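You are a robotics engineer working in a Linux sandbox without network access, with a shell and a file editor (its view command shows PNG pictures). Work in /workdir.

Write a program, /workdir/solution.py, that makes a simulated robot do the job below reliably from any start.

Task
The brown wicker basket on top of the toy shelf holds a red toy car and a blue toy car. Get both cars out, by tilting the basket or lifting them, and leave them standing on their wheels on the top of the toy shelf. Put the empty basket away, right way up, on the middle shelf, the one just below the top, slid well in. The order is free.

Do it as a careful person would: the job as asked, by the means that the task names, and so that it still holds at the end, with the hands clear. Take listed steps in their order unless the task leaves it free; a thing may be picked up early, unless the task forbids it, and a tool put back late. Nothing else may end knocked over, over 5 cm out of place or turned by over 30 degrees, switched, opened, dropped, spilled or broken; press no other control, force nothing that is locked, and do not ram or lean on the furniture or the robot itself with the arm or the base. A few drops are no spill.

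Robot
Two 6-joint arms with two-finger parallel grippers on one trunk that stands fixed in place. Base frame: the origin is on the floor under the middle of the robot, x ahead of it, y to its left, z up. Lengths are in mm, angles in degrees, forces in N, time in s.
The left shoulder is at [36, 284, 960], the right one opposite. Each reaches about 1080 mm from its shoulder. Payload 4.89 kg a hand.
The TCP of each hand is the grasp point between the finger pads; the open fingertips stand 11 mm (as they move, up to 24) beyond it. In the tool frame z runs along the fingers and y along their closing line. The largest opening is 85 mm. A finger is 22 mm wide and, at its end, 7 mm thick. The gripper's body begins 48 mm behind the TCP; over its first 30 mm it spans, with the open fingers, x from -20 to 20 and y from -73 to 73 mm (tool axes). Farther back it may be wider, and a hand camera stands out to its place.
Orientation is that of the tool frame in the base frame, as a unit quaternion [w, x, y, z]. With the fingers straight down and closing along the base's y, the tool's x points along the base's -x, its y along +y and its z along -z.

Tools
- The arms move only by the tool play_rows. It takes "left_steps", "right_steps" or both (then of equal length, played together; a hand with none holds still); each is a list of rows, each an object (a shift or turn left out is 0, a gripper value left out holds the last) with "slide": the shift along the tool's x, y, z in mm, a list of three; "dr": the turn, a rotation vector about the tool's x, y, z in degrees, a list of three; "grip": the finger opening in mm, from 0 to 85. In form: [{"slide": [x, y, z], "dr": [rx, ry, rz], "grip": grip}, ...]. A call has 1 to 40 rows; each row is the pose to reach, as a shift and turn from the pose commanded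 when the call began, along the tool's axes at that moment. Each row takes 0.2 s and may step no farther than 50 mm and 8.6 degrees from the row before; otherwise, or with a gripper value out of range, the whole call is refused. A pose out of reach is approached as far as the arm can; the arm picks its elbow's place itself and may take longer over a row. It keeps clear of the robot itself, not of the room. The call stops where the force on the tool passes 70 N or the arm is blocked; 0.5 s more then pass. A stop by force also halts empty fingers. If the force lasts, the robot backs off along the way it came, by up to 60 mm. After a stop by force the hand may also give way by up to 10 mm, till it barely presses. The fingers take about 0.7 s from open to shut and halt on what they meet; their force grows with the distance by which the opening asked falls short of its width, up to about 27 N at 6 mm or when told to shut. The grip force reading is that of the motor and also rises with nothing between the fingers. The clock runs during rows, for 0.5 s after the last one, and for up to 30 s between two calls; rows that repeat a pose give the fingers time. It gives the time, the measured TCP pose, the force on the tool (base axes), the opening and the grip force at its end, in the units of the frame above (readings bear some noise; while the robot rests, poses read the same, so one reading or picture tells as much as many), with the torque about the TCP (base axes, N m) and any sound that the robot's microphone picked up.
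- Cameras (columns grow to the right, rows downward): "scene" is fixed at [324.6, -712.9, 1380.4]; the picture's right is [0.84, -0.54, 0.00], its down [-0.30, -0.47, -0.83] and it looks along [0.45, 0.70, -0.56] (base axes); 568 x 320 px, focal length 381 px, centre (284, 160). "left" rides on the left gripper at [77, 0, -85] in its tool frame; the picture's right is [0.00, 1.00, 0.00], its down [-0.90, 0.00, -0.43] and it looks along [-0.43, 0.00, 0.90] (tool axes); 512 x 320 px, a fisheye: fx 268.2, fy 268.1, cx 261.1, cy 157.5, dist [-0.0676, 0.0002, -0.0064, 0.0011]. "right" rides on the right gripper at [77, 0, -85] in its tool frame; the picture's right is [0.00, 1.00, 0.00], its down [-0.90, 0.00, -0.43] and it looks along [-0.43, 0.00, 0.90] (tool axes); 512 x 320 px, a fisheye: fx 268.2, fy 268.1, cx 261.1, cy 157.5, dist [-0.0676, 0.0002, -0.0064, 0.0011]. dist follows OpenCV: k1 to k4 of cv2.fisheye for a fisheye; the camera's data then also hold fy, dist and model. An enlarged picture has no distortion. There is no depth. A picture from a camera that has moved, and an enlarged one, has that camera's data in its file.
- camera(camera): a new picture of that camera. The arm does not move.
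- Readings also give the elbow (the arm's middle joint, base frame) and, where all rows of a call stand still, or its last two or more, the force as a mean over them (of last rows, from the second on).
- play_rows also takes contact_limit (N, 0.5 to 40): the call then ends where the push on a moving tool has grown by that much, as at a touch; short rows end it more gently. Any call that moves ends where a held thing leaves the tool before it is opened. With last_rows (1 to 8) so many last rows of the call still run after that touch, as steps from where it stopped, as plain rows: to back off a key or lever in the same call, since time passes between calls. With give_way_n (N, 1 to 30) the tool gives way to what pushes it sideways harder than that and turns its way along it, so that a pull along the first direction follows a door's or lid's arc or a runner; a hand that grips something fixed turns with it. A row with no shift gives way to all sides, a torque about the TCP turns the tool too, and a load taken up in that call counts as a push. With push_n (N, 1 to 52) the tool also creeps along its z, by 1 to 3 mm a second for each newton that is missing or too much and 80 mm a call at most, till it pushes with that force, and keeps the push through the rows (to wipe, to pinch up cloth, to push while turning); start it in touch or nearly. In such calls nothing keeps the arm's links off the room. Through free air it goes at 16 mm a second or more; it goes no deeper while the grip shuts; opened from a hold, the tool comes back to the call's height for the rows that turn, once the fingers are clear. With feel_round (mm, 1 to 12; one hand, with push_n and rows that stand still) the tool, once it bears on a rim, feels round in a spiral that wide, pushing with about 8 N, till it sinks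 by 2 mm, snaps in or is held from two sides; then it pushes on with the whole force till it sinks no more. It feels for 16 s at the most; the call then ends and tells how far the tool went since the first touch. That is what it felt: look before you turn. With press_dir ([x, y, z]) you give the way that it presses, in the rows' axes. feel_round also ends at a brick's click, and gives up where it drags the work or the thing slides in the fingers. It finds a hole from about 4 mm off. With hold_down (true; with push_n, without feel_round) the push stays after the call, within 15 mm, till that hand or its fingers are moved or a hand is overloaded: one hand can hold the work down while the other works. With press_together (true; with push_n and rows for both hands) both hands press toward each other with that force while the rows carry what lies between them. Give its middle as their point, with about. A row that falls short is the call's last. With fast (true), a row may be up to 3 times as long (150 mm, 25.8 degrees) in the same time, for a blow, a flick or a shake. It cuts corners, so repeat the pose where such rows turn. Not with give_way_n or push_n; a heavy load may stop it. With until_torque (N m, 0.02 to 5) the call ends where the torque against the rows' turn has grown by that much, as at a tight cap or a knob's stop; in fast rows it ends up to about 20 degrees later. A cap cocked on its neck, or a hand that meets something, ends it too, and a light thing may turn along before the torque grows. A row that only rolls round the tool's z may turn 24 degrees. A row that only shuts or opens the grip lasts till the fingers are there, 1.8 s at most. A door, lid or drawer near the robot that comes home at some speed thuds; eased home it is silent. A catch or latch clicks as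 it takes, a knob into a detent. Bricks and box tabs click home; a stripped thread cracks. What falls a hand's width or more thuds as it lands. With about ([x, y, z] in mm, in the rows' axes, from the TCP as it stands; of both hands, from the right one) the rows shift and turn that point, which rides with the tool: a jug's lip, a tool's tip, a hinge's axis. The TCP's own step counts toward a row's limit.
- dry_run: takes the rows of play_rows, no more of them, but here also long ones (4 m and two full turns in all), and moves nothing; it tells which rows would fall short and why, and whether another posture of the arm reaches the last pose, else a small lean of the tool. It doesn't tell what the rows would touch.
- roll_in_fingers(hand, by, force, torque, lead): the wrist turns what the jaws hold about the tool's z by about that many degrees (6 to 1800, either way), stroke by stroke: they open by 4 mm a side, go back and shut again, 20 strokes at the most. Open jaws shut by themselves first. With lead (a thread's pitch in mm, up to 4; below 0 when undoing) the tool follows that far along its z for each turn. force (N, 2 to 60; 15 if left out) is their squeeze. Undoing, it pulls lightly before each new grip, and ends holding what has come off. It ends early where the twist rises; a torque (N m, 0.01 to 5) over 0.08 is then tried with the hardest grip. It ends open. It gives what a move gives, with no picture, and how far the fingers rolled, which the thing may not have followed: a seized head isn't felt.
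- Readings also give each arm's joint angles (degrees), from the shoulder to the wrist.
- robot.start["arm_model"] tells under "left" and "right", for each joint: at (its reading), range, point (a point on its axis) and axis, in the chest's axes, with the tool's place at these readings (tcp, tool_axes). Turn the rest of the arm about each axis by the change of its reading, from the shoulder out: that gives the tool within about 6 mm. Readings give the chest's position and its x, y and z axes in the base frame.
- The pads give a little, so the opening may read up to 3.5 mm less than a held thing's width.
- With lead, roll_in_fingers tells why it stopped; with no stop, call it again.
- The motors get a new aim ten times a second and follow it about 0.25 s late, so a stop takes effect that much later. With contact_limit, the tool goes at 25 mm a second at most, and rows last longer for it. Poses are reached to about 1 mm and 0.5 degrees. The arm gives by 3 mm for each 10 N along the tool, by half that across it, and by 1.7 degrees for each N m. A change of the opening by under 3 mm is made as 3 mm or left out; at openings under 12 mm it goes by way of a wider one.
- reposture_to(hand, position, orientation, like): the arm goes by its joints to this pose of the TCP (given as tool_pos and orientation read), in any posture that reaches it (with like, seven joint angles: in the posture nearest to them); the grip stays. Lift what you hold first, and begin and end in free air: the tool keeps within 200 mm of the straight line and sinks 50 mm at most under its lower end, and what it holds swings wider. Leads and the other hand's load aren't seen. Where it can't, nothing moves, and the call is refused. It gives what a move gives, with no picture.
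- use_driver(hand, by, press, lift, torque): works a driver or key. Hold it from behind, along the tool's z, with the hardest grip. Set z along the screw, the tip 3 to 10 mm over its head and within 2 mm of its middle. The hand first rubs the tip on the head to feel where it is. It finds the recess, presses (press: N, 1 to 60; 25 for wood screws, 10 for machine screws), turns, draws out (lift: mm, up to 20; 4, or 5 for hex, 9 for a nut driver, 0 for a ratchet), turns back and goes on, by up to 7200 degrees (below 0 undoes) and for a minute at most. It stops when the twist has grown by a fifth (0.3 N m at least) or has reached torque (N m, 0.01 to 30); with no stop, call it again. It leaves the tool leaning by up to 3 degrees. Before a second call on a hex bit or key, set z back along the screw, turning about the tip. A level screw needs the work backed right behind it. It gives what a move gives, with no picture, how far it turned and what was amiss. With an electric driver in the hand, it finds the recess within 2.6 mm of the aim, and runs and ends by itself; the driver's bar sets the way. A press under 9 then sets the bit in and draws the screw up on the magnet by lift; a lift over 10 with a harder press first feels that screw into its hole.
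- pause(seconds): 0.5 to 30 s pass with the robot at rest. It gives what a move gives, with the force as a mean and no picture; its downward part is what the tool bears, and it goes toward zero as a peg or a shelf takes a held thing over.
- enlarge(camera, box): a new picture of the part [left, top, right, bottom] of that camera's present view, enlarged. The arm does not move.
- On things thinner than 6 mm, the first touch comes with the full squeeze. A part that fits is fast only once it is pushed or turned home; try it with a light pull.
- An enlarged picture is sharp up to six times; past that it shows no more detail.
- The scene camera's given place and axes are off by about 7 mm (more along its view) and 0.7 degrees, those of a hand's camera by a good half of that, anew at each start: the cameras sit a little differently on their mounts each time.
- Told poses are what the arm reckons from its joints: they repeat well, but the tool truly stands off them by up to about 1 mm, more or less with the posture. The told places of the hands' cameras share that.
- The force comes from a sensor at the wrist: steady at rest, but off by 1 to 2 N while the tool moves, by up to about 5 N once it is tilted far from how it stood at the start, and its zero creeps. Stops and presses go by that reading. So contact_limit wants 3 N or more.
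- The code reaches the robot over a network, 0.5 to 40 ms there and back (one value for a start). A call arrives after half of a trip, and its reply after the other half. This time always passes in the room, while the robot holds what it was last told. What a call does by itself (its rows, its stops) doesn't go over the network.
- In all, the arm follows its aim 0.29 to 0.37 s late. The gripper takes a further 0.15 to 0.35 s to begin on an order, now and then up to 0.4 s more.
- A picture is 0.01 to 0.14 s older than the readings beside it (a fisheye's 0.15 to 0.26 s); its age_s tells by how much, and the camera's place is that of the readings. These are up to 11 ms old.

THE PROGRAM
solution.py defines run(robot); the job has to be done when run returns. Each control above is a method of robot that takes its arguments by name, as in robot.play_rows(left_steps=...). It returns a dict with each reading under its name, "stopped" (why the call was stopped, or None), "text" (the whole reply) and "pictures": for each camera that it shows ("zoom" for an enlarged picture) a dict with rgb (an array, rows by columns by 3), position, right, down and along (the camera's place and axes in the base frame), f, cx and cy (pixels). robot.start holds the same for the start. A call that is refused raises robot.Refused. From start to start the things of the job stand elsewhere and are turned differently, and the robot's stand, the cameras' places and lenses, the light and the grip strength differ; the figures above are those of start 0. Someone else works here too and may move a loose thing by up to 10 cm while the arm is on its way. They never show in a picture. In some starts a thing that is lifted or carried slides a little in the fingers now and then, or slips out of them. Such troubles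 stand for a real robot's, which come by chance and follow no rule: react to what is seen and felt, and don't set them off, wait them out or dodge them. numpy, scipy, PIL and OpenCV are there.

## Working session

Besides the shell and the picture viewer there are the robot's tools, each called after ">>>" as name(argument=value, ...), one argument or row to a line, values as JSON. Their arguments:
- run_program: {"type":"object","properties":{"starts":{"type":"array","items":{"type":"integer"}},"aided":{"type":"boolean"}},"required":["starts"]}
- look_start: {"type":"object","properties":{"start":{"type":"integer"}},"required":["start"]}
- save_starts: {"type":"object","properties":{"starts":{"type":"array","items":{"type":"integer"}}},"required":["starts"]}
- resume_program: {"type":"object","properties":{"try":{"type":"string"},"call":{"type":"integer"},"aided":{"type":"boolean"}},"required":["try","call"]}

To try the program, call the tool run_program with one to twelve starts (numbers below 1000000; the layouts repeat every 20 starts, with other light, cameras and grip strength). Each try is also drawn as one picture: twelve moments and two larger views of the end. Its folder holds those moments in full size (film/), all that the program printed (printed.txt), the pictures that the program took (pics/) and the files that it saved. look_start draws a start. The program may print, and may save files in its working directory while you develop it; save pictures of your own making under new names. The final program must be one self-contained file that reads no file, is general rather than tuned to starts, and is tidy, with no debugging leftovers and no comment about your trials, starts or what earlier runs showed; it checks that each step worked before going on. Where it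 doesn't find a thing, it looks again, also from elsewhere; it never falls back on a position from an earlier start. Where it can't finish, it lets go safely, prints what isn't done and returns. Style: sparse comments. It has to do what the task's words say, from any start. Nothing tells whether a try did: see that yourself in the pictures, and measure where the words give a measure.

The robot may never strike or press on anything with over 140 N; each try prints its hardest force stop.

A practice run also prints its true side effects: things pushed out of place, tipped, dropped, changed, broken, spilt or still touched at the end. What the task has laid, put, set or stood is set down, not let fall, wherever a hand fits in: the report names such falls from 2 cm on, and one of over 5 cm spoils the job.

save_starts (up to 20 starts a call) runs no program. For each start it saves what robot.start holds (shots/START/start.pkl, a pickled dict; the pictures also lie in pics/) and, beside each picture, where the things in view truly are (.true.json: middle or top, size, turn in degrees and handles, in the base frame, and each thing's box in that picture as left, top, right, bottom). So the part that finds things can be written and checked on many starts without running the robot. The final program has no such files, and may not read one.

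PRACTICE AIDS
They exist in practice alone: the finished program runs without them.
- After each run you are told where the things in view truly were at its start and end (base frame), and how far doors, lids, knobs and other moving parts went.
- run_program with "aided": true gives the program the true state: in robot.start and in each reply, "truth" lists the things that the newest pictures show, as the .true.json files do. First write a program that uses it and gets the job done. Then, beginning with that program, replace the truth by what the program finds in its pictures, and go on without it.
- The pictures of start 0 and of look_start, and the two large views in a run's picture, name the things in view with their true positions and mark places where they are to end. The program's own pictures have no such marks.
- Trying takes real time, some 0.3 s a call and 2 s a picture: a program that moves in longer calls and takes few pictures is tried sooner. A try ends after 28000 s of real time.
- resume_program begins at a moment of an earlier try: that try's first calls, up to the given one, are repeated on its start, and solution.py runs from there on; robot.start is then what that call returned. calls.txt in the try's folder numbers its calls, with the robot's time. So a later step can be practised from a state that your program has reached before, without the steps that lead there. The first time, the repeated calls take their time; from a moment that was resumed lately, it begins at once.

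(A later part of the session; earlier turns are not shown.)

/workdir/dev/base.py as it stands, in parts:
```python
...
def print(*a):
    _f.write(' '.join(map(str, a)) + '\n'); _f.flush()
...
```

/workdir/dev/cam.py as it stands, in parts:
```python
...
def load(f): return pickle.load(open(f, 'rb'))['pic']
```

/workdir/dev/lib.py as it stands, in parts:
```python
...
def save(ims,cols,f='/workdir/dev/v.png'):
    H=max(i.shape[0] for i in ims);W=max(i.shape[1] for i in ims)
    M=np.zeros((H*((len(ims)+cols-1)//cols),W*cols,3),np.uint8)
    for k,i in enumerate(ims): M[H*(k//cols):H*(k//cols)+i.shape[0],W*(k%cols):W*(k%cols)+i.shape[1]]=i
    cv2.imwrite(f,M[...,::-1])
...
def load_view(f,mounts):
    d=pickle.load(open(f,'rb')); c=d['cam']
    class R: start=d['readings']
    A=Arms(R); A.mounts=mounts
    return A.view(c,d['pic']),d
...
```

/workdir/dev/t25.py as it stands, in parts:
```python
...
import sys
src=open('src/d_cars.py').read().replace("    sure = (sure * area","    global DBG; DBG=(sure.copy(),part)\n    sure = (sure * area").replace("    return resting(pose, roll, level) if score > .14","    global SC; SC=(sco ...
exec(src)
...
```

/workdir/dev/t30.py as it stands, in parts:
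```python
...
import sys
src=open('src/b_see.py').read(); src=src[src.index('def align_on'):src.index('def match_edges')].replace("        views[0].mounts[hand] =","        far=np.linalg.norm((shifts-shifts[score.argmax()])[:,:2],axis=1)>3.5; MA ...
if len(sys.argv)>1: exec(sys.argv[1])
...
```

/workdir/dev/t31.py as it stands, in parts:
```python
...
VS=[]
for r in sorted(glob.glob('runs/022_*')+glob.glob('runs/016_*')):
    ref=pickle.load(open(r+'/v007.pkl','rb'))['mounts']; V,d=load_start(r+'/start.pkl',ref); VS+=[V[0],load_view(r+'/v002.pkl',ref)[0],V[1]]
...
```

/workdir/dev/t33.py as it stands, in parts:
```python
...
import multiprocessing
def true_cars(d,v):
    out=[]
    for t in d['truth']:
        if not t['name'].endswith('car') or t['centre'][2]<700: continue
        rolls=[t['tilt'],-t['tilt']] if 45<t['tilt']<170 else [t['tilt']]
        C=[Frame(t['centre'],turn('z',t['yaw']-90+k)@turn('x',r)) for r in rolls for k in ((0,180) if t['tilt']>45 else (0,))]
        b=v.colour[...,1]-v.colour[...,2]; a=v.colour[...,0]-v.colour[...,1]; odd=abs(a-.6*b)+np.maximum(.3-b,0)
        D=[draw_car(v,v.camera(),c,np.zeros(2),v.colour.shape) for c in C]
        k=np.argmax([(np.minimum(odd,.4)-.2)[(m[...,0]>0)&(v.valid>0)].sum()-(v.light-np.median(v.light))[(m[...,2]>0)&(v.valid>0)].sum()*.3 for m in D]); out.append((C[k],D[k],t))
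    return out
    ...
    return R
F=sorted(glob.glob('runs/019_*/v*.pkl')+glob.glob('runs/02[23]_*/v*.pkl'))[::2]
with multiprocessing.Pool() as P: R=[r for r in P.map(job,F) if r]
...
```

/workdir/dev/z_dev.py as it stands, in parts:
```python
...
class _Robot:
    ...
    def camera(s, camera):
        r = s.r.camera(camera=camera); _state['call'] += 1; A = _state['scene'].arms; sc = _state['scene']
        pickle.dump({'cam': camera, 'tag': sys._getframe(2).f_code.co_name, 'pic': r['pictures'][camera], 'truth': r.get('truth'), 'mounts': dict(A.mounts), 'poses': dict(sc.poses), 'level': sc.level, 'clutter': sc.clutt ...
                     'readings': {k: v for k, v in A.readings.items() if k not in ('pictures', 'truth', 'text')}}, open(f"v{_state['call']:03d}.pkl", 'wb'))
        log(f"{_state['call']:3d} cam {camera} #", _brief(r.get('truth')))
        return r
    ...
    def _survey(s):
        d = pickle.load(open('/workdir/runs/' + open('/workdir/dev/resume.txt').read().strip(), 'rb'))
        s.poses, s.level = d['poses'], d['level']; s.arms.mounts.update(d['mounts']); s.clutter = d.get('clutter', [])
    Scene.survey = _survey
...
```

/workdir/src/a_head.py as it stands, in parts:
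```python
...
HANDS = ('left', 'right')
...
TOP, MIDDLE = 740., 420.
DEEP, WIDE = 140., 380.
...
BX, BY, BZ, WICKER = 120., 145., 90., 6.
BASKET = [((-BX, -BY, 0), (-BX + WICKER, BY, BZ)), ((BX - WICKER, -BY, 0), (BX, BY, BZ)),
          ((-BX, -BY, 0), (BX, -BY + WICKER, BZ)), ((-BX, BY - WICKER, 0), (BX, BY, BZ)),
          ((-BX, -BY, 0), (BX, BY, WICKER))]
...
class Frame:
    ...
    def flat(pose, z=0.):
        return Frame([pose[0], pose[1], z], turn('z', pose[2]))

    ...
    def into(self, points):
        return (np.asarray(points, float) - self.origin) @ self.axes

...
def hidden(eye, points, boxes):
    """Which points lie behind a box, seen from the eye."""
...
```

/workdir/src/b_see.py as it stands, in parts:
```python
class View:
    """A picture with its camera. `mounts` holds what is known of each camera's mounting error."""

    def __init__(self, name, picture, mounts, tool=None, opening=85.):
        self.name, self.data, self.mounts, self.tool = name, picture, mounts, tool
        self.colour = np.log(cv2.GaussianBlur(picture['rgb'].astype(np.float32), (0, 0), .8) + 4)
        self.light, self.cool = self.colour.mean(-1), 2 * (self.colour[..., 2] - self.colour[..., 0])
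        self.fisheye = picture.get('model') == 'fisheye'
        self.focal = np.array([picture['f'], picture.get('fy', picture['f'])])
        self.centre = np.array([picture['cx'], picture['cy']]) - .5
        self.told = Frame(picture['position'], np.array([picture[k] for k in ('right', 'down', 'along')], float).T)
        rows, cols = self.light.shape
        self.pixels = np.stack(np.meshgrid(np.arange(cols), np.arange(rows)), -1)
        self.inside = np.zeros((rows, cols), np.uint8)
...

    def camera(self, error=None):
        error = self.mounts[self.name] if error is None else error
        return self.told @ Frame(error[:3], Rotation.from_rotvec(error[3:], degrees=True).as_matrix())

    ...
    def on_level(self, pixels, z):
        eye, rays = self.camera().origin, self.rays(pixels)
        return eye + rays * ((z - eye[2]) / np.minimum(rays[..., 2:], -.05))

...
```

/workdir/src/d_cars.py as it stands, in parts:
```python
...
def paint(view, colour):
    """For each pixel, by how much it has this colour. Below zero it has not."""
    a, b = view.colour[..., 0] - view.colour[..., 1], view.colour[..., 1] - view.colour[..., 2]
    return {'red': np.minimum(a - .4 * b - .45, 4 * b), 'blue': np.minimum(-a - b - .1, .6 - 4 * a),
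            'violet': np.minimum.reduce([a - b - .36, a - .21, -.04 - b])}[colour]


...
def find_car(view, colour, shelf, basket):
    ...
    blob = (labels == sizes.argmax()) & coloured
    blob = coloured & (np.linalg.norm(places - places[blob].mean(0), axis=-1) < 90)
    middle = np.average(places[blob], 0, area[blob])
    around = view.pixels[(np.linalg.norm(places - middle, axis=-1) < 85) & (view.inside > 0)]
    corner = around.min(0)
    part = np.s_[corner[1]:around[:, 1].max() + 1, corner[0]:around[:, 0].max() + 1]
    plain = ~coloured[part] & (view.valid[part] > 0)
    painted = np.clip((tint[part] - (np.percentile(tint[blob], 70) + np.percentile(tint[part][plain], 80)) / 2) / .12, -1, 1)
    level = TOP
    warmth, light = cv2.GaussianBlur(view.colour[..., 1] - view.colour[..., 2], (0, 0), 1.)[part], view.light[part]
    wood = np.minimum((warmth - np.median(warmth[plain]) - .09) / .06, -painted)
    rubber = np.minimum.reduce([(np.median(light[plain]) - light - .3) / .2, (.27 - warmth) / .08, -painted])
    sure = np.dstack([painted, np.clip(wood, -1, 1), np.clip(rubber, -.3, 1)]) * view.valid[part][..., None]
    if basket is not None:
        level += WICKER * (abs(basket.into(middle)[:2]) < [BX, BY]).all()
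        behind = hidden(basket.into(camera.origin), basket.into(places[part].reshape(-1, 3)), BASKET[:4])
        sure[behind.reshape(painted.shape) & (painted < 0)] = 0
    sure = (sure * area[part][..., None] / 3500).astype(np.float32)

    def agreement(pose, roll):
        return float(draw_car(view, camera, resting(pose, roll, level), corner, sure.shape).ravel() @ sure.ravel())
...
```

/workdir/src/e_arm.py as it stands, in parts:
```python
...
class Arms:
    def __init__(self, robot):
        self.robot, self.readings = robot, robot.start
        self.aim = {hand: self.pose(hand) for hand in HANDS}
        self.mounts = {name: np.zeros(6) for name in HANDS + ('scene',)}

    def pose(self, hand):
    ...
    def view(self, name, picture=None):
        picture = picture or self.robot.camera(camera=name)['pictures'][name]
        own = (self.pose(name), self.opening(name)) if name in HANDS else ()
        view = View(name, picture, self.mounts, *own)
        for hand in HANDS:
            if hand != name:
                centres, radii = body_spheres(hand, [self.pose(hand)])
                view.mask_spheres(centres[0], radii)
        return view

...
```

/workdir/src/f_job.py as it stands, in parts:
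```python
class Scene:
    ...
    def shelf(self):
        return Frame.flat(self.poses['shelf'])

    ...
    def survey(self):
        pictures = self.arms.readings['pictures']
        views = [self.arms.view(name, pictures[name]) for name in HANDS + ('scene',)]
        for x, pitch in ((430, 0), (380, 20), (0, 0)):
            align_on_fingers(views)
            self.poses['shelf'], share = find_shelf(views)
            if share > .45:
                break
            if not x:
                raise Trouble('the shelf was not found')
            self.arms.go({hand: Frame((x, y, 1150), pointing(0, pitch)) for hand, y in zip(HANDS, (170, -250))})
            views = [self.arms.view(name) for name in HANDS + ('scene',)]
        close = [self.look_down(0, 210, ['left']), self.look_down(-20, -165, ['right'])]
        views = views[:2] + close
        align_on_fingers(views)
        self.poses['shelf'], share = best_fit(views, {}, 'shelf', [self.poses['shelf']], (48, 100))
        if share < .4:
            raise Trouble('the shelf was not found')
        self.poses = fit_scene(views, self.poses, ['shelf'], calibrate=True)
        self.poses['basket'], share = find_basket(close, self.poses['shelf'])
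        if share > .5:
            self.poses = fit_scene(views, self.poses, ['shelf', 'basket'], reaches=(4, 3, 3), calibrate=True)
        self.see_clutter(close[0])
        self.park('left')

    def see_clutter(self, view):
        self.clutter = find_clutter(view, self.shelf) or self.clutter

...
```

```bash
cd /workdir && python3 dev/t25.py 023_start57:61:b 023_start57:64:b 023_start57:66:b 023_start57:73:b 023_start57:24:r 023_start57:27:r 023_start57:61:r; cat dev/lib.py dev/t34.py; nproc
```

```text
023_start57:61:b [(0.23, 75, 90), (0.2, 145, 0), (0.2, 255, 90), (0.17, 248, -90), (0.17, 70, -90)]
023_start57:64:b no blob
023_start57:66:b no blob
023_start57:73:b no blob
023_start57:24:r [(0.56, 175, 0), (0.32, 360, 0), (0.21, 49, 115), (0.2, 231, -115), (0.2, 48, 180)]
023_start57:27:r no blob
023_start57:61:r [(0.55, 130, 0), (0.56, 135, 0), (0.52, 227, -115), (0.51, 49, 115), (0.32, 46, 180)]
import glob,pickle,json,time
for f in sorted(glob.glob('/workdir/src/[a-y]_*.py')): exec(compile(open(f).read(),f,'exec'))
def toolframe(d,h):
    q=d[h+'_orientation']; return Frame(d[h+'_tool_pos'],Rotation.from_quat([*q[1:],q[0]]).as_matrix())
def start_views(s):
    d=pickle.load(open(f'/workdir/shots/{s}/start.pkl','rb')); m={c:np.zeros(6) for c in ('left','right','scene')}
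    V=[View(c,d['pictures'][c],m,toolframe(d,c) if c!='scene' else None,d.get(c+'_opening',85)) for c in m]
    th={}
    for c in m:
        for t in json.load(open(f'/workdir/shots/{s}/pics/000_{c}.true.json'))['things']:
            if 'shelf' in t['name']: th['shelf']=np.array([*t['top'][:2],t['yaw']+90])
            if 'basket' in t['name']: th['basket']=np.array([*t['centre'][:2],t['yaw']])
            if 'block' in t['name']: th['block']=t['centre']
            if 'car' in t['name']: th.setdefault('cars',{})[tuple(t['centre'])]=t['yaw']
    return V,th
def show(v,poses,k=2,z=TOP,gamma=.7):
    im=(255*(v.data['rgb']/255.)**gamma).astype(np.uint8); im[v.valid==0]=im[v.valid==0]*.75+[30,0,0]
    im=cv2.resize(im,None,fx=k,fy=k,interpolation=cv2.INTER_CUBIC)
    fr={n:Frame.flat(p,z if n=='basket' else 0) for n,p in poses.items()}
    bl=[(fr[n],b) for n,b in (('shelf',SHELF),('basket',BASKET)) if n in fr]
    L=[(fr[n],shelf_edges() if n=='shelf' else basket_edges(fr[n].into(v.camera().origin)),bl if n=='shelf' else bl[:1],v.valid,v.light if n=='shelf' else v.cool) for n in fr]
    if v.tool is not None: L.append((v.tool,finger_edges(),[],v.inside,v.light))
    for f,e,b,val,img in L:
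        P,T,N,W,O=match_edges(v,img,f,e,b,3,val)
        for p,w,o in zip(v.project(f.out(P)),W,O):
            cv2.circle(im,tuple(np.round(((p+.5)*k-.5)*16).astype(int).tolist()),16,(0,255,0) if w>.3 and abs(o)<1.8 else (255,0,255),-1,cv2.LINE_AA,4)
    return im
def save(ims,cols,f='/workdir/dev/v.png'):
    H=max(i.shape[0] for i in ims);W=max(i.shape[1] for i in ims)
    M=np.zeros((H*((len(ims)+cols-1)//cols),W*cols,3),np.uint8)
    for k,i in enumerate(ims): M[H*(k//cols):H*(k//cols)+i.shape[0],W*(k%cols):W*(k%cols)+i.shape[1]]=i
    cv2.imwrite(f,M[...,::-1])
np.set_printoptions(precision=1,suppress=True,linewidth=200)
def load_view(f,mounts):
    d=pickle.load(open(f,'rb')); c=d['cam']
    class R: start=d['readings']
    A=Arms(R); A.mounts=mounts
    return A.view(c,d['pic']),d
def load_start(f,mounts):
    d=pickle.load(open(f,'rb'))
    class R: start=d
    A=Arms(R); A.mounts=mounts
    return [A.view(c,d['pictures'][c]) for c in mounts],d
def truth_poses(T):
    th={}
    for t in T:
        if 'shelf' in t['name']: th['shelf']=np.array([*t['top'][:2],t['yaw']+90])
        if 'basket' in t['name']: th['basket']=np.array([*t['centre'][:2],t['yaw']])
    return th
def new_mounts(): return {c:np.zeros(6) for c in ('left','right','scene')}
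def car_crop(v,c,col,size=230,extra=()):
    px=v.project(c.out(CAR_PARTS)); lo=px.reshape(-1,2).min(0); hi=px.reshape(-1,2).max(0); mid=(lo+hi)/2; h=(hi-lo).max()*.65; k=size/(2*h)
    M=np.array([[k,0,size/2-k*mid[0]],[0,k,size/2-k*mid[1]]])
    ims=[]
    for j,im in enumerate([(255*(v.data['rgb']/255.)**.7).astype(np.uint8)]+[np.repeat(((np.clip(x,-1,1)+1)*127).astype(np.uint8)[...,None],3,2) for x in (paint(v,col),*extra)]):
        im=cv2.warpAffine(im,M,(size,size),flags=cv2.INTER_CUBIC)
        for q in px: cv2.polylines(im,[cv2.convexHull(np.round((q@M[:,:2].T+M[:,2])*16).astype(np.int32))],True,(0,255,0),1,cv2.LINE_AA,4)
        ims.append(im)
    return np.hstack(ims)
exec(open('dev/lib.py').read())
R=pickle.load(open('dev/col.pkl','rb')); ims=[]
for rel in (0,1):
  for keys in (('red','blue','block'),('rest','wheel','block')):
    im=np.zeros((420,600,3),np.float32)
    for ch,k in zip((0,2,1),keys):
        X=np.concatenate([r[k][:,:2]-rel*(r['w'][:2]-[.2,.3]) for r in R if k in r]); H=np.histogram2d(X[:,1],X[:,0],(210,300),((-.6,.8),(-.6,1.4)))[0]
        im[...,ch]=cv2.resize(np.log1p(H)/np.log1p(H.max()),None,fx=2,fy=2)[::-1]*255
    im=im.astype(np.uint8)
    for a in np.arange(-.4,1.4,.2): cv2.line(im,(int((a+.6)*300),0),(int((a+.6)*300),420),(70,70,70)); cv2.putText(im,'%.1f'%a,(int((a+.6)*300),415),0,.4,(255,255,255))
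    for b in np.arange(-.4,.8,.2): cv2.line(im,(0,int((.8-b)*300)),(600,int((.8-b)*300)),(70,70,70)); cv2.putText(im,'%.1f'%b,(0,int((.8-b)*300)),0,.4,(255,255,255))
    ims.append(im)
save(ims,2); W=np.array([r['w'] for r in R]); np.set_printoptions(precision=2); print(np.percentile(W,[1,10,50,90,99],axis=0))
2
```

View /workdir/dev/v.png

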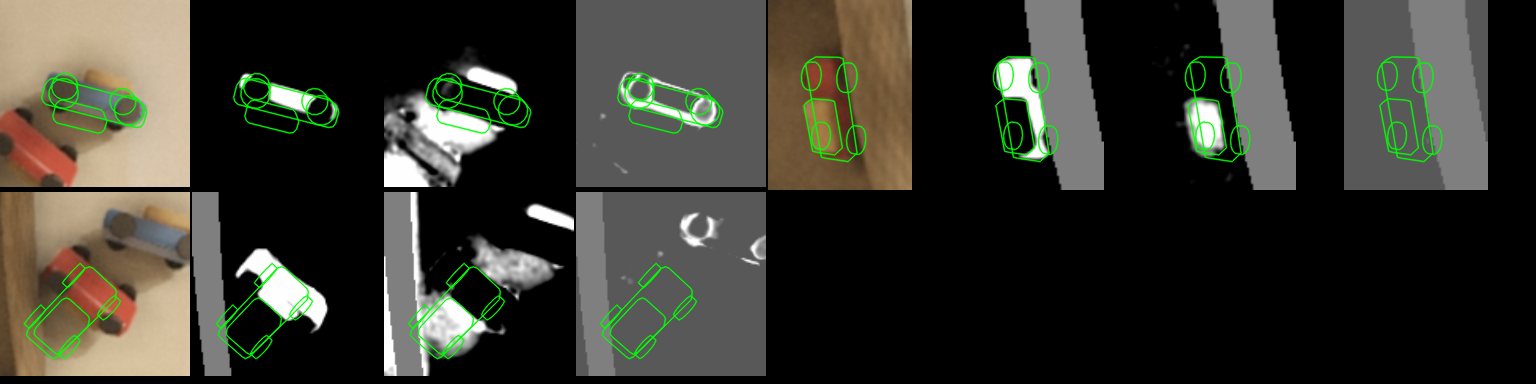

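```bash
cd /workdir && cat > dev/t35.py <<'E'
exec(open('dev/lib.py').read())
import sys
np.set_printoptions(precision=2)
for r in sys.argv[1:]:
    W={'left':[],'right':[]}
    for f in sorted(glob.glob(f'runs/{r}/v*.pkl')):
        d=pickle.load(open(f,'rb'))
        if 'shelf' not in d['poses'] or d['cam']=='scene' or d['tag'] in('push',): continue
        v,_=load_view(f,d['mounts']); S=Frame.flat(d['poses']['shelf']); P=S.into(v.on_level(v.pixels,TOP))
        on=(abs(P[...,:2])<[DEEP-10,WIDE-10]).all(-1)&(v.valid>0)
        if on.sum()<3000: continue
        b=on&(v.light>=np.percentile(v.light[on],80)); c=np.median(v.colour[b],0); W[d['cam']].append([c[0]-c[1],c[1]-c[2],c.mean()])
    for c,w in W.items():
        w=np.array(w); print(r,c,len(w),'first',w[0],'p10',np.percentile(w,10,0),'p50',np.percentile(w,50,0),'p90',np.percentile(w,90,0))
E
python3 dev/t35.py 023_start57 023_start53 023_start54 023_start55 023_start0 022_start44 022_start45
```

```text
023_start57 left 6 first [0.12 0.13 5.07] p10 [0.12 0.15 5.04] p50 [0.13 0.16 5.05] p90 [0.13 0.17 5.07]
023_start57 right 140 first [0.14 0.25 5.18] p10 [0.13 0.22 5.12] p50 [0.14 0.24 5.2 ] p90 [0.14 0.27 5.27]
023_start53 left 5 first [0.11 0.24 4.95] p10 [0.11 0.24 4.9 ] p50 [0.12 0.24 4.93] p90 [0.12 0.24 4.96]
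023_start53 right 57 first [0.1  0.24 5.05] p10 [0.1  0.24 3.99] p50 [0.1  0.24 5.01] p90 [0.3  0.47 5.11]
023_start54 left 4 first [0.09 0.19 5.18] p10 [0.09 0.19 5.07] p50 [0.09 0.2  5.15] p90 [0.09 0.2  5.18]
023_start54 right 48 first [0.08 0.18 5.18] p10 [0.08 0.18 3.92] p50 [0.08 0.18 5.04] p90 [0.28 0.44 5.12]
023_start55 left 8 first [0.09 0.2  5.05] p10 [0.09 0.2  5.  ] p50 [0.09 0.21 5.04] p90 [0.09 0.21 5.05]
023_start55 right 60 first [0.14 0.22 5.21] p10 [0.13 0.22 4.49] p50 [0.14 0.23 5.24] p90 [0.3  0.43 5.32]
023_start0 left 9 first [0.1  0.21 5.09] p10 [0.1  0.21 5.01] p50 [0.1  0.21 5.09] p90 [0.1  0.21 5.12]
023_start0 right 29 first [0.12 0.25 4.85] p10 [0.1  0.23 4.61] p50 [0.11 0.24 4.84] p90 [0.16 0.35 4.93]
022_start44 left 3 first [0.14 0.22 5.05] p10 [0.14 0.22 5.05] p50 [0.14 0.23 5.07] p90 [0.14 0.23 5.07]
022_start44 right 17 first [0.09 0.19 5.13] p10 [0.09 0.19 4.03] p50 [0.09 0.2  5.12] p90 [0.3  0.48 5.15]
022_start45 left 3 first [0.09 0.17 5.14] p10 [0.09 0.17 5.14] p50 [0.09 0.17 5.15] p90 [0.09 0.17 5.16]
022_start45 right 17 first [0.06 0.18 5.07] p10 [0.06 0.18 3.94] p50 [0.07 0.19 4.97] p90 [0.27 0.45 5.08]
```

```bash
cd /workdir && cat > dev/t36.py <<'E'
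exec(open('dev/lib.py').read())
import multiprocessing
src=open('dev/t33.py').read(); exec(src[src.index('def true_cars'):src.index('def job')])
def white_of(v,S):
    P=S.into(v.on_level(v.pixels,TOP)); on=(abs(P[...,:2])<[DEEP-10,WIDE-10]).all(-1)&(v.valid>0)
    return np.median(v.colour[on&(v.light>=np.percentile(v.light[on],80))],0)
def run_job(r):
    out=[]; W={}
    for i,f in enumerate(sorted(glob.glob(r+'/v*.pkl'))):
        d=pickle.load(open(f,'rb'))
        if 'shelf' not in d['poses'] or d['cam']=='scene': continue
        S=Frame.flat(d['poses']['shelf'])
        if d['cam'] not in W: W[d['cam']]=white_of(load_view(f,d['mounts'])[0],S)
        if 'basket' not in d['poses'] or not d['truth'] or d['tag'] in('put','push') or i%2: continue
        v,_=load_view(f,d['mounts']); B=Frame.flat(d['poses']['basket'],d['level']); c=v.colour-W[d['cam']]
        ab=np.dstack([c[...,0]-c[...,1],c[...,1]-c[...,2],c.mean(-1)]); P=v.on_level(v.pixels,TOP+25); ok=v.valid>0
        C=true_cars(d,v); cars=np.zeros(ok.shape,np.uint8)
        for c_,m,t in C: cars|=cv2.dilate(m.max(-1),np.ones((9,9),np.uint8))
        vis=ok&~hidden(B.into(v.camera().origin),B.into(P.reshape(-1,3)),BASKET[:4]).reshape(ok.shape)
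        for c_,m,t in C:
            if np.linalg.norm(c_.origin-v.camera().origin)>480: continue
            R={'f':f,'in':bool((abs(B.into(c_.origin)[:2])<[BX,BY]).all()) and d['level']==TOP,'tilt':t['tilt']}
            for k,n in enumerate(('paint','cab','wheel')):
                p=(cv2.erode(m[...,k],np.ones((5,5),np.uint8))>0)&vis; R[n]=ab[p][::max(p.sum()//100,1)]
            if len(R['paint'])<30: continue
            R['col']='red' if np.median(R['paint'][:,0]-.6*R['paint'][:,1])>.2 else 'blue'
            p=(np.linalg.norm(P-c_.origin,axis=-1)<85)&vis&(cars==0); R['near']=ab[p][::max(p.sum()//300,1)]
            out.append(R)
        rest=((abs(S.into(P)[...,:2])<[DEEP+30,WIDE+20]).all(-1))&ok&(cv2.dilate(cars,np.ones((15,15),np.uint8))==0); R={'f':f}
        for t in d['truth']:
            if 'block' in t['name']:
                p=(np.linalg.norm(P-t['centre'],axis=-1)<55)&rest; rest&=~p; R['block']=ab[p][::3]
        R['rest']=ab[rest][::40]; out.append(R)
    return out,(r,W)
with multiprocessing.Pool() as P: R=P.map(run_job,sorted(glob.glob('runs/019_*')+glob.glob('runs/02[23]_*')+glob.glob('runs/016_*')),1)
pickle.dump(sum((r[0] for r in R),[]),open('dev/col.pkl','wb')); pickle.dump(dict(r[1] for r in R),open('dev/white.pkl','wb'))
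E
time python3 dev/t36.py
cat > dev/t37.py <<'E'
exec(open('dev/lib.py').read())
R=pickle.load(open('dev/col.pkl','rb')); ims=[]
def plot(sets,fx,fy,xr,yr,title):
    im=np.zeros((360,500,3),np.float32)
    for X,col in sets:
        X=np.concatenate(X); H=np.histogram2d(fy(X),fx(X),(180,250),(yr,xr))[0]
        im+=cv2.resize(np.log1p(H)/np.log1p(H.max()),None,fx=2,fy=2)[::-1,:,None]*col
    im=np.clip(im,0,255).astype(np.uint8)
    for a in np.arange(np.ceil(xr[0]*5)/5,xr[1],.2): x=int((a-xr[0])/(xr[1]-xr[0])*500); im[:,x]=np.maximum(im[:,x],60); cv2.putText(im,'%.1f'%a,(x,355),0,.35,(255,255,255))
    for b in np.arange(np.ceil(yr[0]*5)/5,yr[1],.2): y=min(int((yr[1]-b)/(yr[1]-yr[0])*360),359); im[y]=np.maximum(im[y],60); cv2.putText(im,'%.1f'%b,(0,y),0,.35,(255,255,255))
    cv2.putText(im,title,(40,14),0,.45,(255,255,0)); ims.append(im)
C=[r for r in R if 'col' in r]
for ins in (False,True):
    Q=[r for r in C if r['in']==ins]; U=[r for r in Q if r['tilt']<20]
    plot([([r['near'] for r in Q],(0,200,0)),([r['cab'] for r in U],(255,0,0)),([r['wheel'] for r in Q],(0,0,255))],lambda X:X[:,2],lambda X:X[:,1],(-2.2,.3),(-.5,.8),f'in={ins} b vs light: near G, cab R, wheel B')
    plot([([r['near'] for r in Q],(0,200,0)),([r['paint'] for r in Q if r['col']=='blue'],(255,0,0)),([r['wheel'] for r in Q],(0,0,255))],lambda X:X[:,2],lambda X:X[:,0]+X[:,1],(-2.2,.3),(-1.4,1.2),f'in={ins} a+b vs light: near G, blue R, wheel B')
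    if not ins: plot([([r['rest'] for r in R if 'rest' in r],(0,200,0)),([r['block'] for r in R if 'block' in r],(255,0,0)),([r['paint'] for r in C if r['col']=='blue'],(0,0,255))],lambda X:X[:,2],lambda X:X[:,0]+X[:,1],(-2.2,.3),(-1.4,1.2),'a+b vs light: rest G, block R, blue B')
    else: plot([([r['rest'] for r in R if 'rest' in r],(0,200,0)),([r['block'] for r in R if 'block' in r],(255,0,0)),([r['paint'] for r in C],(0,0,255))],lambda X:X[:,0],lambda X:X[:,1],(-.8,1.2),(-.7,.7),'b vs a: rest G, block R, paint B')
save(ims,3)
E
python3 dev/t37.py
```

```text
real	1m51.084s
user	3m29.959s
sys	0m7.325s
```

View /workdir/dev/v.png

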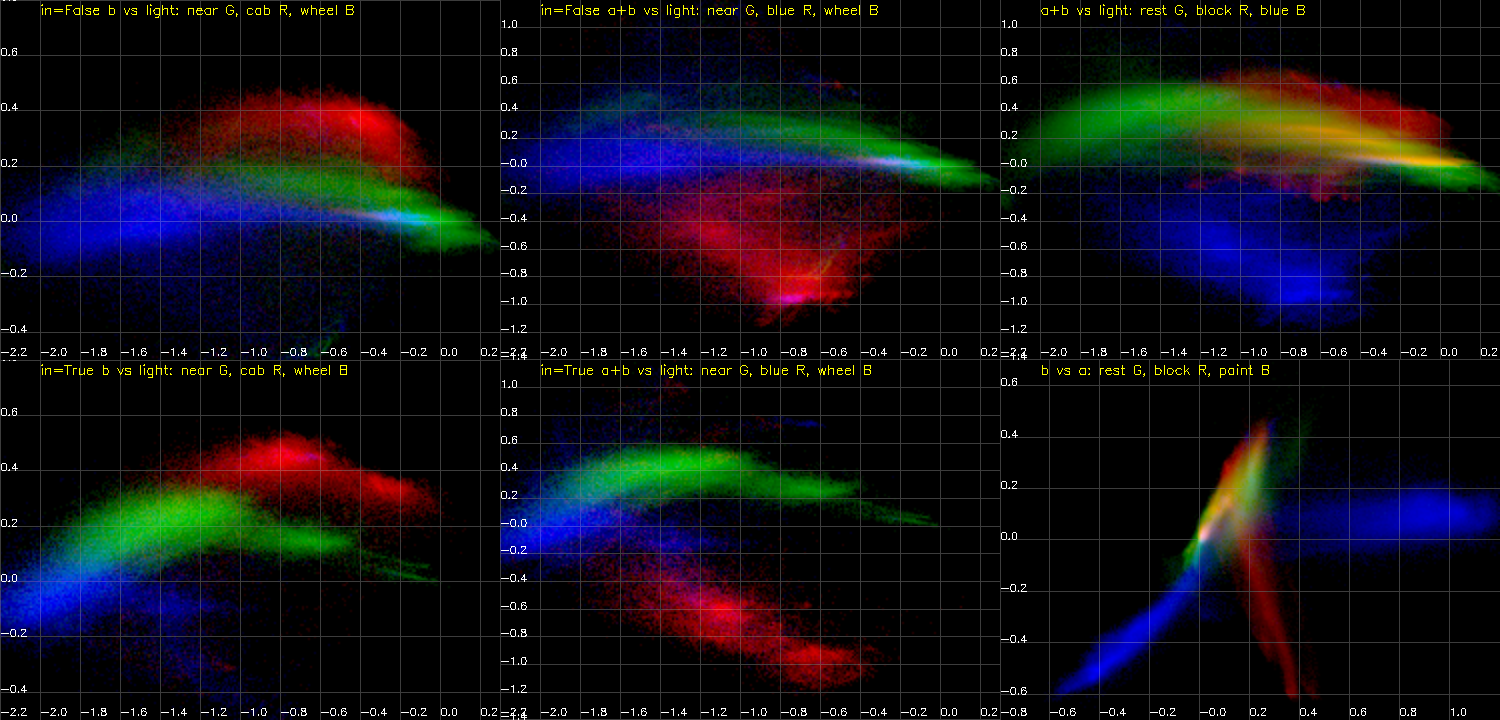

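```bash
cd /workdir && rm -f dev/drop.txt dev/inject.txt && cp -r src dev/src_bak1 && python3 - <<'E'
import re
def sub(f,a,b,n=1):
    s=open(f).read(); assert s.count(a)>=1,(f,a); open(f,'w').write(s.replace(a,b) if n==0 else s.replace(a,b,n))
sub('src/b_see.py','''    """A picture with its camera. `mounts` holds what is known of each camera's mounting error."""

    def __init__(self, name, picture, mounts, tool=None, opening=85.):
        self.name, self.data, self.mounts, self.tool = name, picture, mounts, tool
''','''    """A picture with its camera. `mounts` and `whites` hold each camera's mounting error and colour cast."""

    def __init__(self, name, picture, mounts, whites, tool=None, opening=85.):
        self.name, self.data, self.mounts, self.whites, self.tool = name, picture, mounts, whites, tool
''')
sub('src/b_see.py','''    def camera(self, error=None):''','''    def take_white(self, shelf):
        """Take the lit part of the shelf's top as this camera's white."""
        top = (abs(shelf.into(self.on_level(self.pixels, TOP))[..., :2]) < [DEEP - 10, WIDE - 10]).all(-1) & (self.valid > 0)
        self.whites[self.name] = np.median(self.colour[top & (self.light >= np.percentile(self.light[top], 80))], 0)

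    def shades(self):
        """Red over green, green over blue and brightness, as logarithms, all zero for white."""
        colour = self.colour - self.whites[self.name]
        return colour[..., 0] - colour[..., 1], colour[..., 1] - colour[..., 2], colour.mean(-1)

    def camera(self, error=None):''')
sub('src/e_arm.py',"""        self.mounts = {name: np.zeros(6) for name in HANDS + ('scene',)}
""","""        self.mounts, self.whites = {name: np.zeros(6) for name in HANDS + ('scene',)}, {}
""")
sub('src/e_arm.py',"View(name, picture, self.mounts, *own)","View(name, picture, self.mounts, self.whites, *own)")
sub('src/f_job.py',"""        self.see_clutter(close[0])
""","""        for view in close:
            view.take_white(self.shelf)
        self.see_clutter(close[0])
""")
sub('src/d_cars.py','''    a, b = view.colour[..., 0] - view.colour[..., 1], view.colour[..., 1] - view.colour[..., 2]
    return {'red': np.minimum(a - .4 * b - .45, 4 * b), 'blue': np.minimum(-a - b - .1, .6 - 4 * a),
            'violet': np.minimum.reduce([a - b - .36, a - .21, -.04 - b])}[colour]''','''    a, b, _ = view.shades()
    return {'red': np.minimum(a - .4 * b - .38, 4 * b + .7), 'blue': np.minimum(-a - b - .26, .2 - 4 * a),
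            'violet': np.minimum.reduce([a - b - .42, a - .1, -.22 - b])}[colour]''')
sub('src/d_cars.py','''    warmth, light = cv2.GaussianBlur(view.colour[..., 1] - view.colour[..., 2], (0, 0), 1.)[part], view.light[part]
    wood = np.minimum((warmth - np.median(warmth[plain]) - .09) / .06, -painted)
    rubber = np.minimum.reduce([(np.median(light[plain]) - light - .3) / .2, (.27 - warmth) / .08, -painted])
''','''    _, warmth, light = view.shades()
    warmth, light = cv2.GaussianBlur(warmth, (0, 0), 1.)[part], light[part]
    shadow = np.minimum(.12 - .17 * light, .22)
    wood = np.minimum((warmth - np.maximum(np.median(warmth[plain]) + .09, shadow)) / .06, -painted)
    dark = min(np.median(light[plain]) - .3, -.9)
    rubber = np.minimum.reduce([(dark - light) / .2, (.12 - warmth) / .08, -painted])
''')
sub('dev/lib.py',"V=[View(c,d['pictures'][c],m,toolframe","V=[View(c,d['pictures'][c],m,{},toolframe")
sub('dev/lib.py',"""    A=Arms(R); A.mounts=mounts
    return A.view(c,d['pic']),d""","""    A=Arms(R); A.mounts=mounts; A.whites=d.get('whites') or _WH.get('runs/'+f.split('/')[-2],{})
    return A.view(c,d['pic']),d
_WH=pickle.load(open('/workdir/dev/white.pkl','rb'))""")
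sub('dev/z_dev.py',"'mounts': dict(A.mounts), ","'mounts': dict(A.mounts), 'whites': dict(A.whites), ")
sub('dev/z_dev.py',"s.arms.mounts.update(d['mounts']);","s.arms.mounts.update(d['mounts']); s.arms.whites.update(d.get('whites') or pickle.load(open('/workdir/dev/white.pkl', 'rb'))['runs/' + open('/workdir/dev/resume.txt').read().split('/')[0]]);")
E
python3 dev/t25.py 023_start57:61:b 023_start57:64:b 023_start57:66:b 023_start57:73:b 023_start57:24:r 023_start57:27:r 023_start57:61:r 023_start57:66:r
```

```text
023_start57:61:b [(0.21, 255, 115), (0.22, 252, 90), (0.18, 69, -90), (0.14, 65, -115), (0.06, 78, 90)]
023_start57:64:b [(0.04, 253, 90), (0.01, 71, -90), (-0.11, 70, 115), (-0.11, 248, -115), (-0.14, 310, 0)]
023_start57:66:b [(0.12, 252, 90), (0.08, 72, -90), (0.03, 325, 0), (0.01, 315, -115), (0.0, 135, 115)]
023_start57:73:b [(0.19, 254, 90), (0.2, 251, 115), (0.18, 72, -115), (0.16, 75, -90), (0.04, 75, 115)]
023_start57:24:r [(0.57, 175, 0), (0.32, 365, 0), (0.22, 49, 115), (0.2, 47, 180), (0.2, 227, 180)]
023_start57:27:r no blob
023_start57:61:r [(0.66, 227, -115), (0.63, 47, 115), (0.37, 46, 180), (0.37, 226, 180), (0.37, 225, -90)]
023_start57:66:r [(0.69, 228, -115), (0.67, 48, 115), (0.39, 58, 90), (0.35, 240, -90), (0.24, 52, 180)]
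```

View /workdir/dev/v.png

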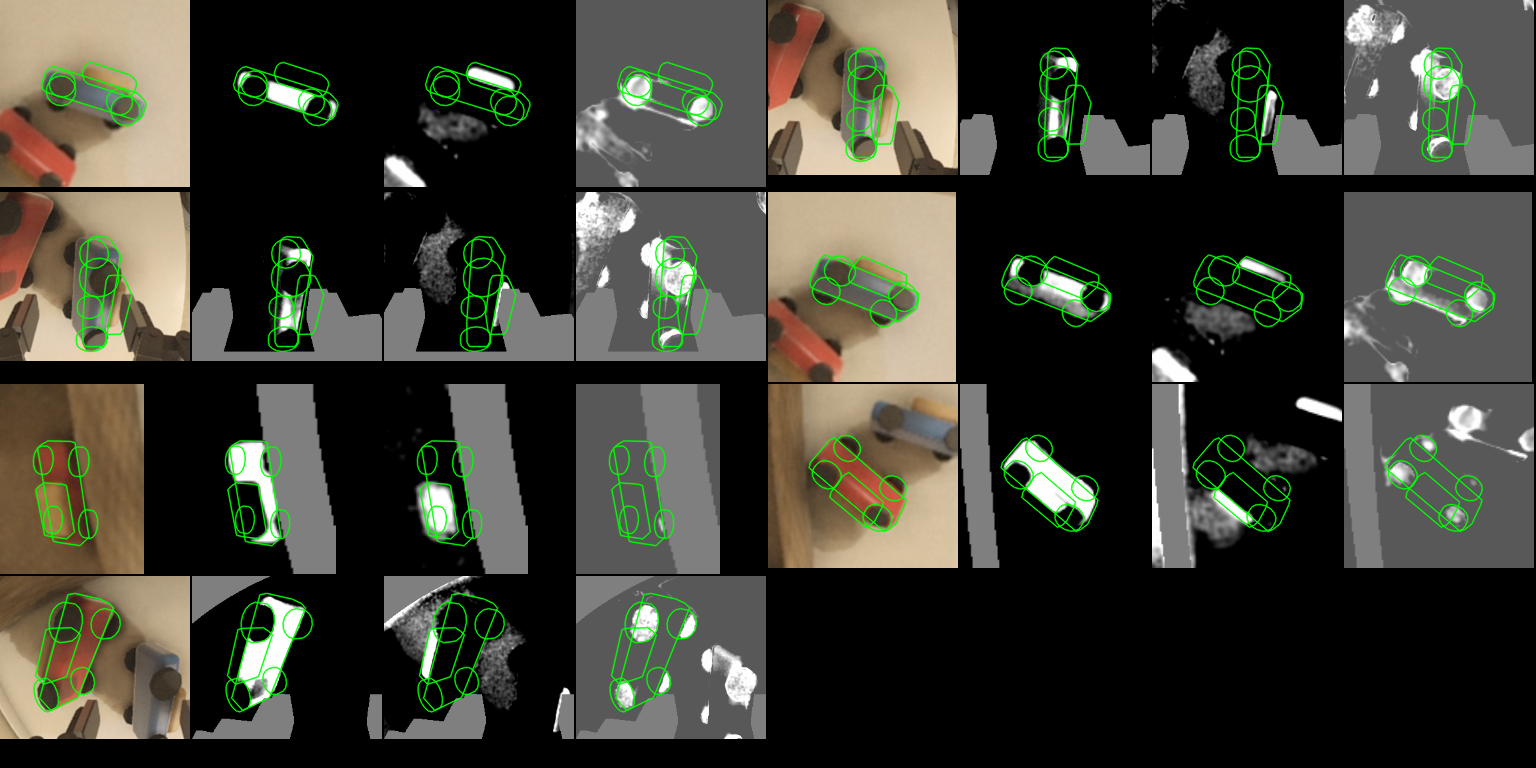

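```bash
cd /workdir && cat > dev/t38.py <<'E'
exec(open('dev/lib.py').read())
import sys
ims=[]
for n,box in ((64,(200,130,340,300)),(73,(190,90,330,230))):
    f=f'runs/023_start57/v{n:03d}.pkl'; d=pickle.load(open(f,'rb')); v,_=load_view(f,d['mounts']); a,b,l=v.shades()
    x0,y0,x1,y1=box; s=np.s_[y0:y1,x0:x1]
    T=[(255*(v.data['rgb'][s]/255.)**.7).astype(np.uint8)]
    for x,lo,hi in ((a,-.3,.3),(b,-.3,.3),(l,-2,0)):
        T.append(cv2.applyColorMap((np.clip((x[s]-lo)/(hi-lo),0,1)*255).astype(np.uint8),cv2.COLORMAP_JET)[...,::-1])
    ims+= [cv2.resize(t,None,fx=2,fy=2,interpolation=cv2.INTER_NEAREST) for t in T]
save(ims,4)
E
python3 dev/t38.py
```

```text
(no output)
```

View /workdir/dev/v.png

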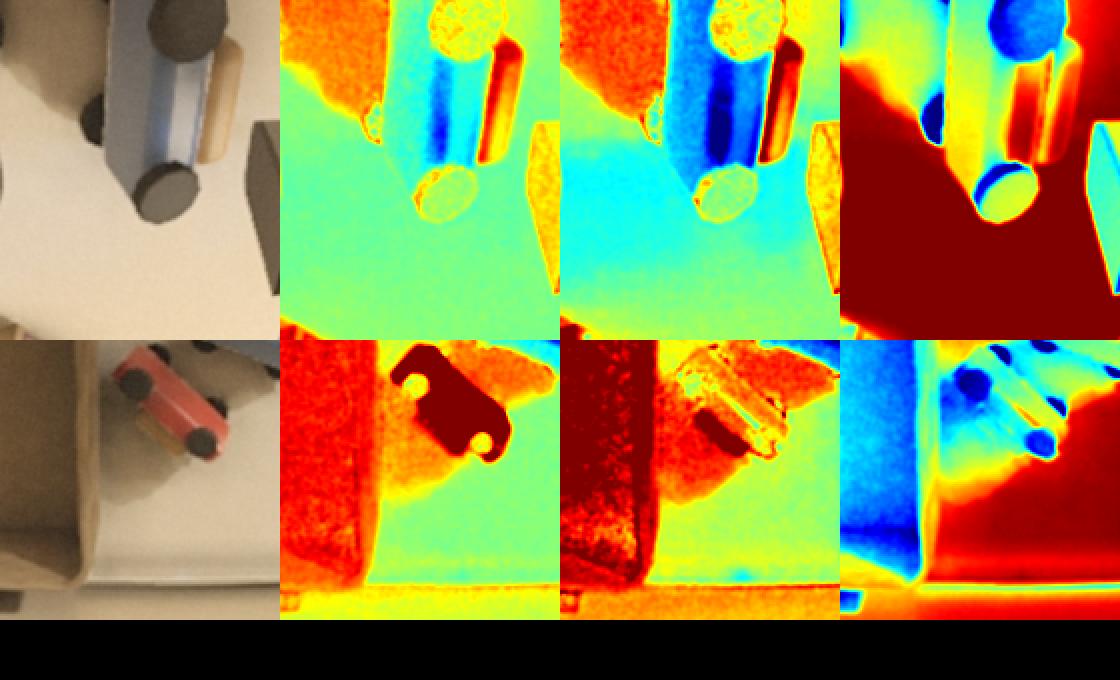

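```bash
cd /workdir && cat > dev/sub.py <<'E'
def sub(f,a,b,n=1):
    s=open(f).read(); assert s.count(a)>=1,(f,a); open(f,'w').write(s.replace(a,b) if n==0 else s.replace(a,b,n))
E
python3 - <<'E'
exec(open('dev/sub.py').read())
sub('src/d_cars.py','''    a, b, _ = view.shades()
    return {'red': np.minimum(a - .4 * b - .38, 4 * b + .7), 'blue': np.minimum(-a - b - .26, .2 - 4 * a),
''','''    a, b, light = view.shades()
    grey = np.interp(light, [-1.7, -1.2, -.5, 0], [-.28, -.12, -.12, -.26])
    return {'red': np.minimum(a - .4 * b - .38, 4 * b + .7), 'blue': np.minimum(grey - a - b, .2 - 4 * a),
''')
sub('src/d_cars.py','''    level = TOP
''','''    painted[cv2.erode(coloured[part].astype(np.uint8), np.ones((5, 5), np.uint8)) > 0] = 1
    level = TOP
''')
E
python3 dev/t25.py 023_start57:61:b 023_start57:64:b 023_start57:66:b 023_start57:73:b
python3 dev/t22.py 'runs/023_*' | head -70
```

```text
023_start57:61:b [(0.25, 253, 90), (0.25, 255, 115), (0.21, 68, -90), (0.19, 68, -115), (0.11, 79, 90)]
023_start57:64:b [(0.47, 251, 115), (0.45, 70, -115), (0.18, 247, 90), (0.18, 61, -90), (0.14, 70, 115)]
023_start57:66:b [(0.33, 252, 115), (0.32, 71, -115), (0.23, 250, 90), (0.2, 70, -90), (0.15, 325, 0)]
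023_start57:73:b [(0.43, 251, 115), (0.41, 70, -115), (0.22, 246, 90), (0.2, 66, -90), (0.14, 73, 115)]
look_down 446 pos [ 2.4 15.7 18.9 19.9] yaw [ 1.   3.  37.6 43. ]
run 67 pos [ 2.6 11.9 15.8 16.7] yaw [  1.   2. 180. 180.]
take 313 pos [ 2.6 13.4 17.1 23.8] yaw [  1.    3.  179.9 180. ]
215 bad
023_start14/v029 take 14.0 180.0 0.0 0.0
023_start14/v055 take 24.0 3.0 180.0 115.0
023_start14/v295 take 11.0 180.0 0.0 0.0
023_start3/v020 run 99 99 0 -1
023_start53/v020 run 99 99 0 -1
023_start53/v020 run 2.0 45.0 90.0 90.0
023_start53/v022 look_down 3.0 40.0 90.0 90.0
023_start53/v026 look_down 2.0 42.0 90.0 90.0
023_start53/v030 look_down 2.0 43.0 90.0 90.0
023_start53/v032 look_down 2.0 38.0 90.0 115.0
023_start53/v034 look_down 3.0 37.0 90.0 90.0
023_start53/v040 look_down 1.0 40.0 90.0 90.0
023_start53/v043 take 6.0 41.0 90.0 115.0
023_start53/v045 take 3.0 41.0 90.0 90.0
023_start53/v047 take 8.0 41.0 90.0 115.0
023_start53/v056 look_down 3.0 33.0 90.0 90.0
023_start54/v020 run 99 99 0 -1
023_start54/v031 take 5.0 179.0 0.0 0.0
023_start54/v050 run 99 99 115 -1
023_start55/v080 run 99 99 0 -1
023_start55/v143 take 13.0 179.0 0.0 0.0
023_start56/v031 take 99 99 0 -1
023_start56/v066 take 13.0 180.0 0.0 0.0
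023_start56/v086 run 5.0 180.0 0.0 0.0
023_start57/v020 run 99 99 0 -1
023_start57/v059 look_down 2.0 1.0 115.0 90.0
023_start57/v198 look_down 2.0 1.0 115.0 90.0
023_start57/v288 take 1.0 11.0 115.0 115.0
023_start57/v297 take 4.0 9.0 115.0 115.0
023_start57/v306 take 99 99 115 -1
023_start57/v394 look_down 4.0 2.0 115.0 90.0
023_start57/v399 take 99 99 115 -1
023_start57/v436 take 1.0 9.0 115.0 115.0
023_start58/v058 take 5.0 179.0 0.0 0.0
023_start58/v109 run 15.0 180.0 0.0 0.0
023_start59/v007 look_down 15.0 1.0 0.0 0.0
023_start59/v007 look_down 15.0 0.0 0.0 0.0
023_start59/v010 take 13.0 0.0 0.0 0.0
023_start59/v012 take 14.0 0.0 0.0 0.0
023_start59/v014 take 15.0 0.0 0.0 0.0
023_start59/v020 run 12.0 1.0 180.0 180.0
023_start59/v022 look_down 13.0 0.0 0.0 0.0
023_start59/v024 look_down 20.0 1.0 180.0 180.0
023_start59/v027 take 14.0 0.0 180.0 180.0
023_start59/v029 take 13.0 2.0 180.0 180.0
023_start59/v031 take 14.0 0.0 180.0 180.0
023_start59/v036 run 15.0 0.0 180.0 180.0
023_start59/v038 look_down 13.0 0.0 0.0 0.0
023_start59/v040 look_down 19.0 0.0 180.0 180.0
023_start59/v043 take 15.0 2.0 180.0 180.0
023_start59/v047 look_down 12.0 0.0 0.0 0.0
023_start59/v049 look_down 19.0 0.0 180.0 180.0
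023_start59/v052 take 13.0 0.0 0.0 0.0
023_start59/v054 take 13.0 0.0 0.0 0.0
023_start59/v056 take 14.0 0.0 0.0 0.0
023_start59/v062 run 12.0 0.0 180.0 180.0
023_start59/v064 look_down 17.0 1.0 90.0 90.0
023_start59/v066 look_down 19.0 0.0 180.0 180.0
023_start59/v069 take 15.0 4.0 90.0 90.0
023_start59/v071 take 14.0 3.0 90.0 90.0
023_start59/v073 take 14.0 5.0 90.0 90.0
023_start59/v080 run 17.0 1.0 0.0 0.0
023_start59/v084 look_down 16.0 1.0 0.0 0.0
023_start59/v084 look_down 19.0 0.0 180.0 180.0
023_start59/v086 look_down 15.0 1.0 0.0 0.0
023_start59/v086 look_down 17.0 1.0 180.0 180.0
```

```bash
cd /workdir && python3 dev/t25.py 023_start14:29:b 023_start14:29:r 023_start14:295:b 023_start14:295:r 023_start54:31:r 023_start54:31:b 023_start55:143:r 023_start55:143:b 023_start56:66:b 023_start56:66:r 023_start58:58:b 023_start58:58:r 023_start58:109:b 023_start58:109:r 023_start53:22:r 023_start53:22:b | cut -c1-100
```

```text
023_start14:29:b no blob
023_start14:29:r [(0.54, 261, 0), (0.18, 167, 0), (0.03, 309, -90), (0.04, 217, 90), (-0.03, 169, 90
023_start14:295:b [(0.48, 97, 0), (-0.01, 154, -90), (-0.02, 40, 90), (-0.07, 136, -115), (-0.21, 18
023_start14:295:r [(0.21, 86, 0), (0.12, 178, 0), (0.08, 260, 0), (0.07, 87, 180), (0.06, 273, -115)
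023_start54:31:r no blob
023_start54:31:b [(0.39, 114, 0), (0.19, 205, 0), (0.18, 22, 0), (0.01, 65, 90), (0.01, 65, 90)]
023_start55:143:r [(0.38, 268, 0), (0.16, 176, 0), (0.16, 0, 0), (-0.04, 226, 90), (-0.06, 308, -90)
023_start55:143:b no blob
023_start56:66:b [(0.18, 297, 0), (0.17, 5, 0), (0.16, 201, 0), (0.05, 225, -115), (0.04, 45, 115)]
023_start56:66:r [(0.07, 160, 0), (0.04, 107, 0), (0.15, 197, 0), (-0.01, 340, -115), (-0.03, 159, 1
023_start58:58:b no blob
023_start58:58:r [(0.33, 314, 0), (0.14, 220, 0), (0.14, 44, 0), (-0.05, 272, 90), (-0.06, -5, -90)]
023_start58:109:b [(0.48, 319, 115), (0.39, 139, -115), (0.33, 321, 90), (0.24, 136, -90), (0.19, 32
023_start58:109:r [(0.39, 315, 0), (0.06, 242, 90), (-0.01, 7, -90), (-0.07, 260, 115), (0.07, 135, 
023_start53:22:r [(0.88, 182, 0), (0.5, 5, 0), (0.2, 103, 90), (0.2, 271, -90), (0.09, 188, -90)]
023_start53:22:b [(0.31, 0, 90), (0.27, 3, 115), (0.21, 173, -115), (0.21, 358, -90), (0.21, 178, 90
```

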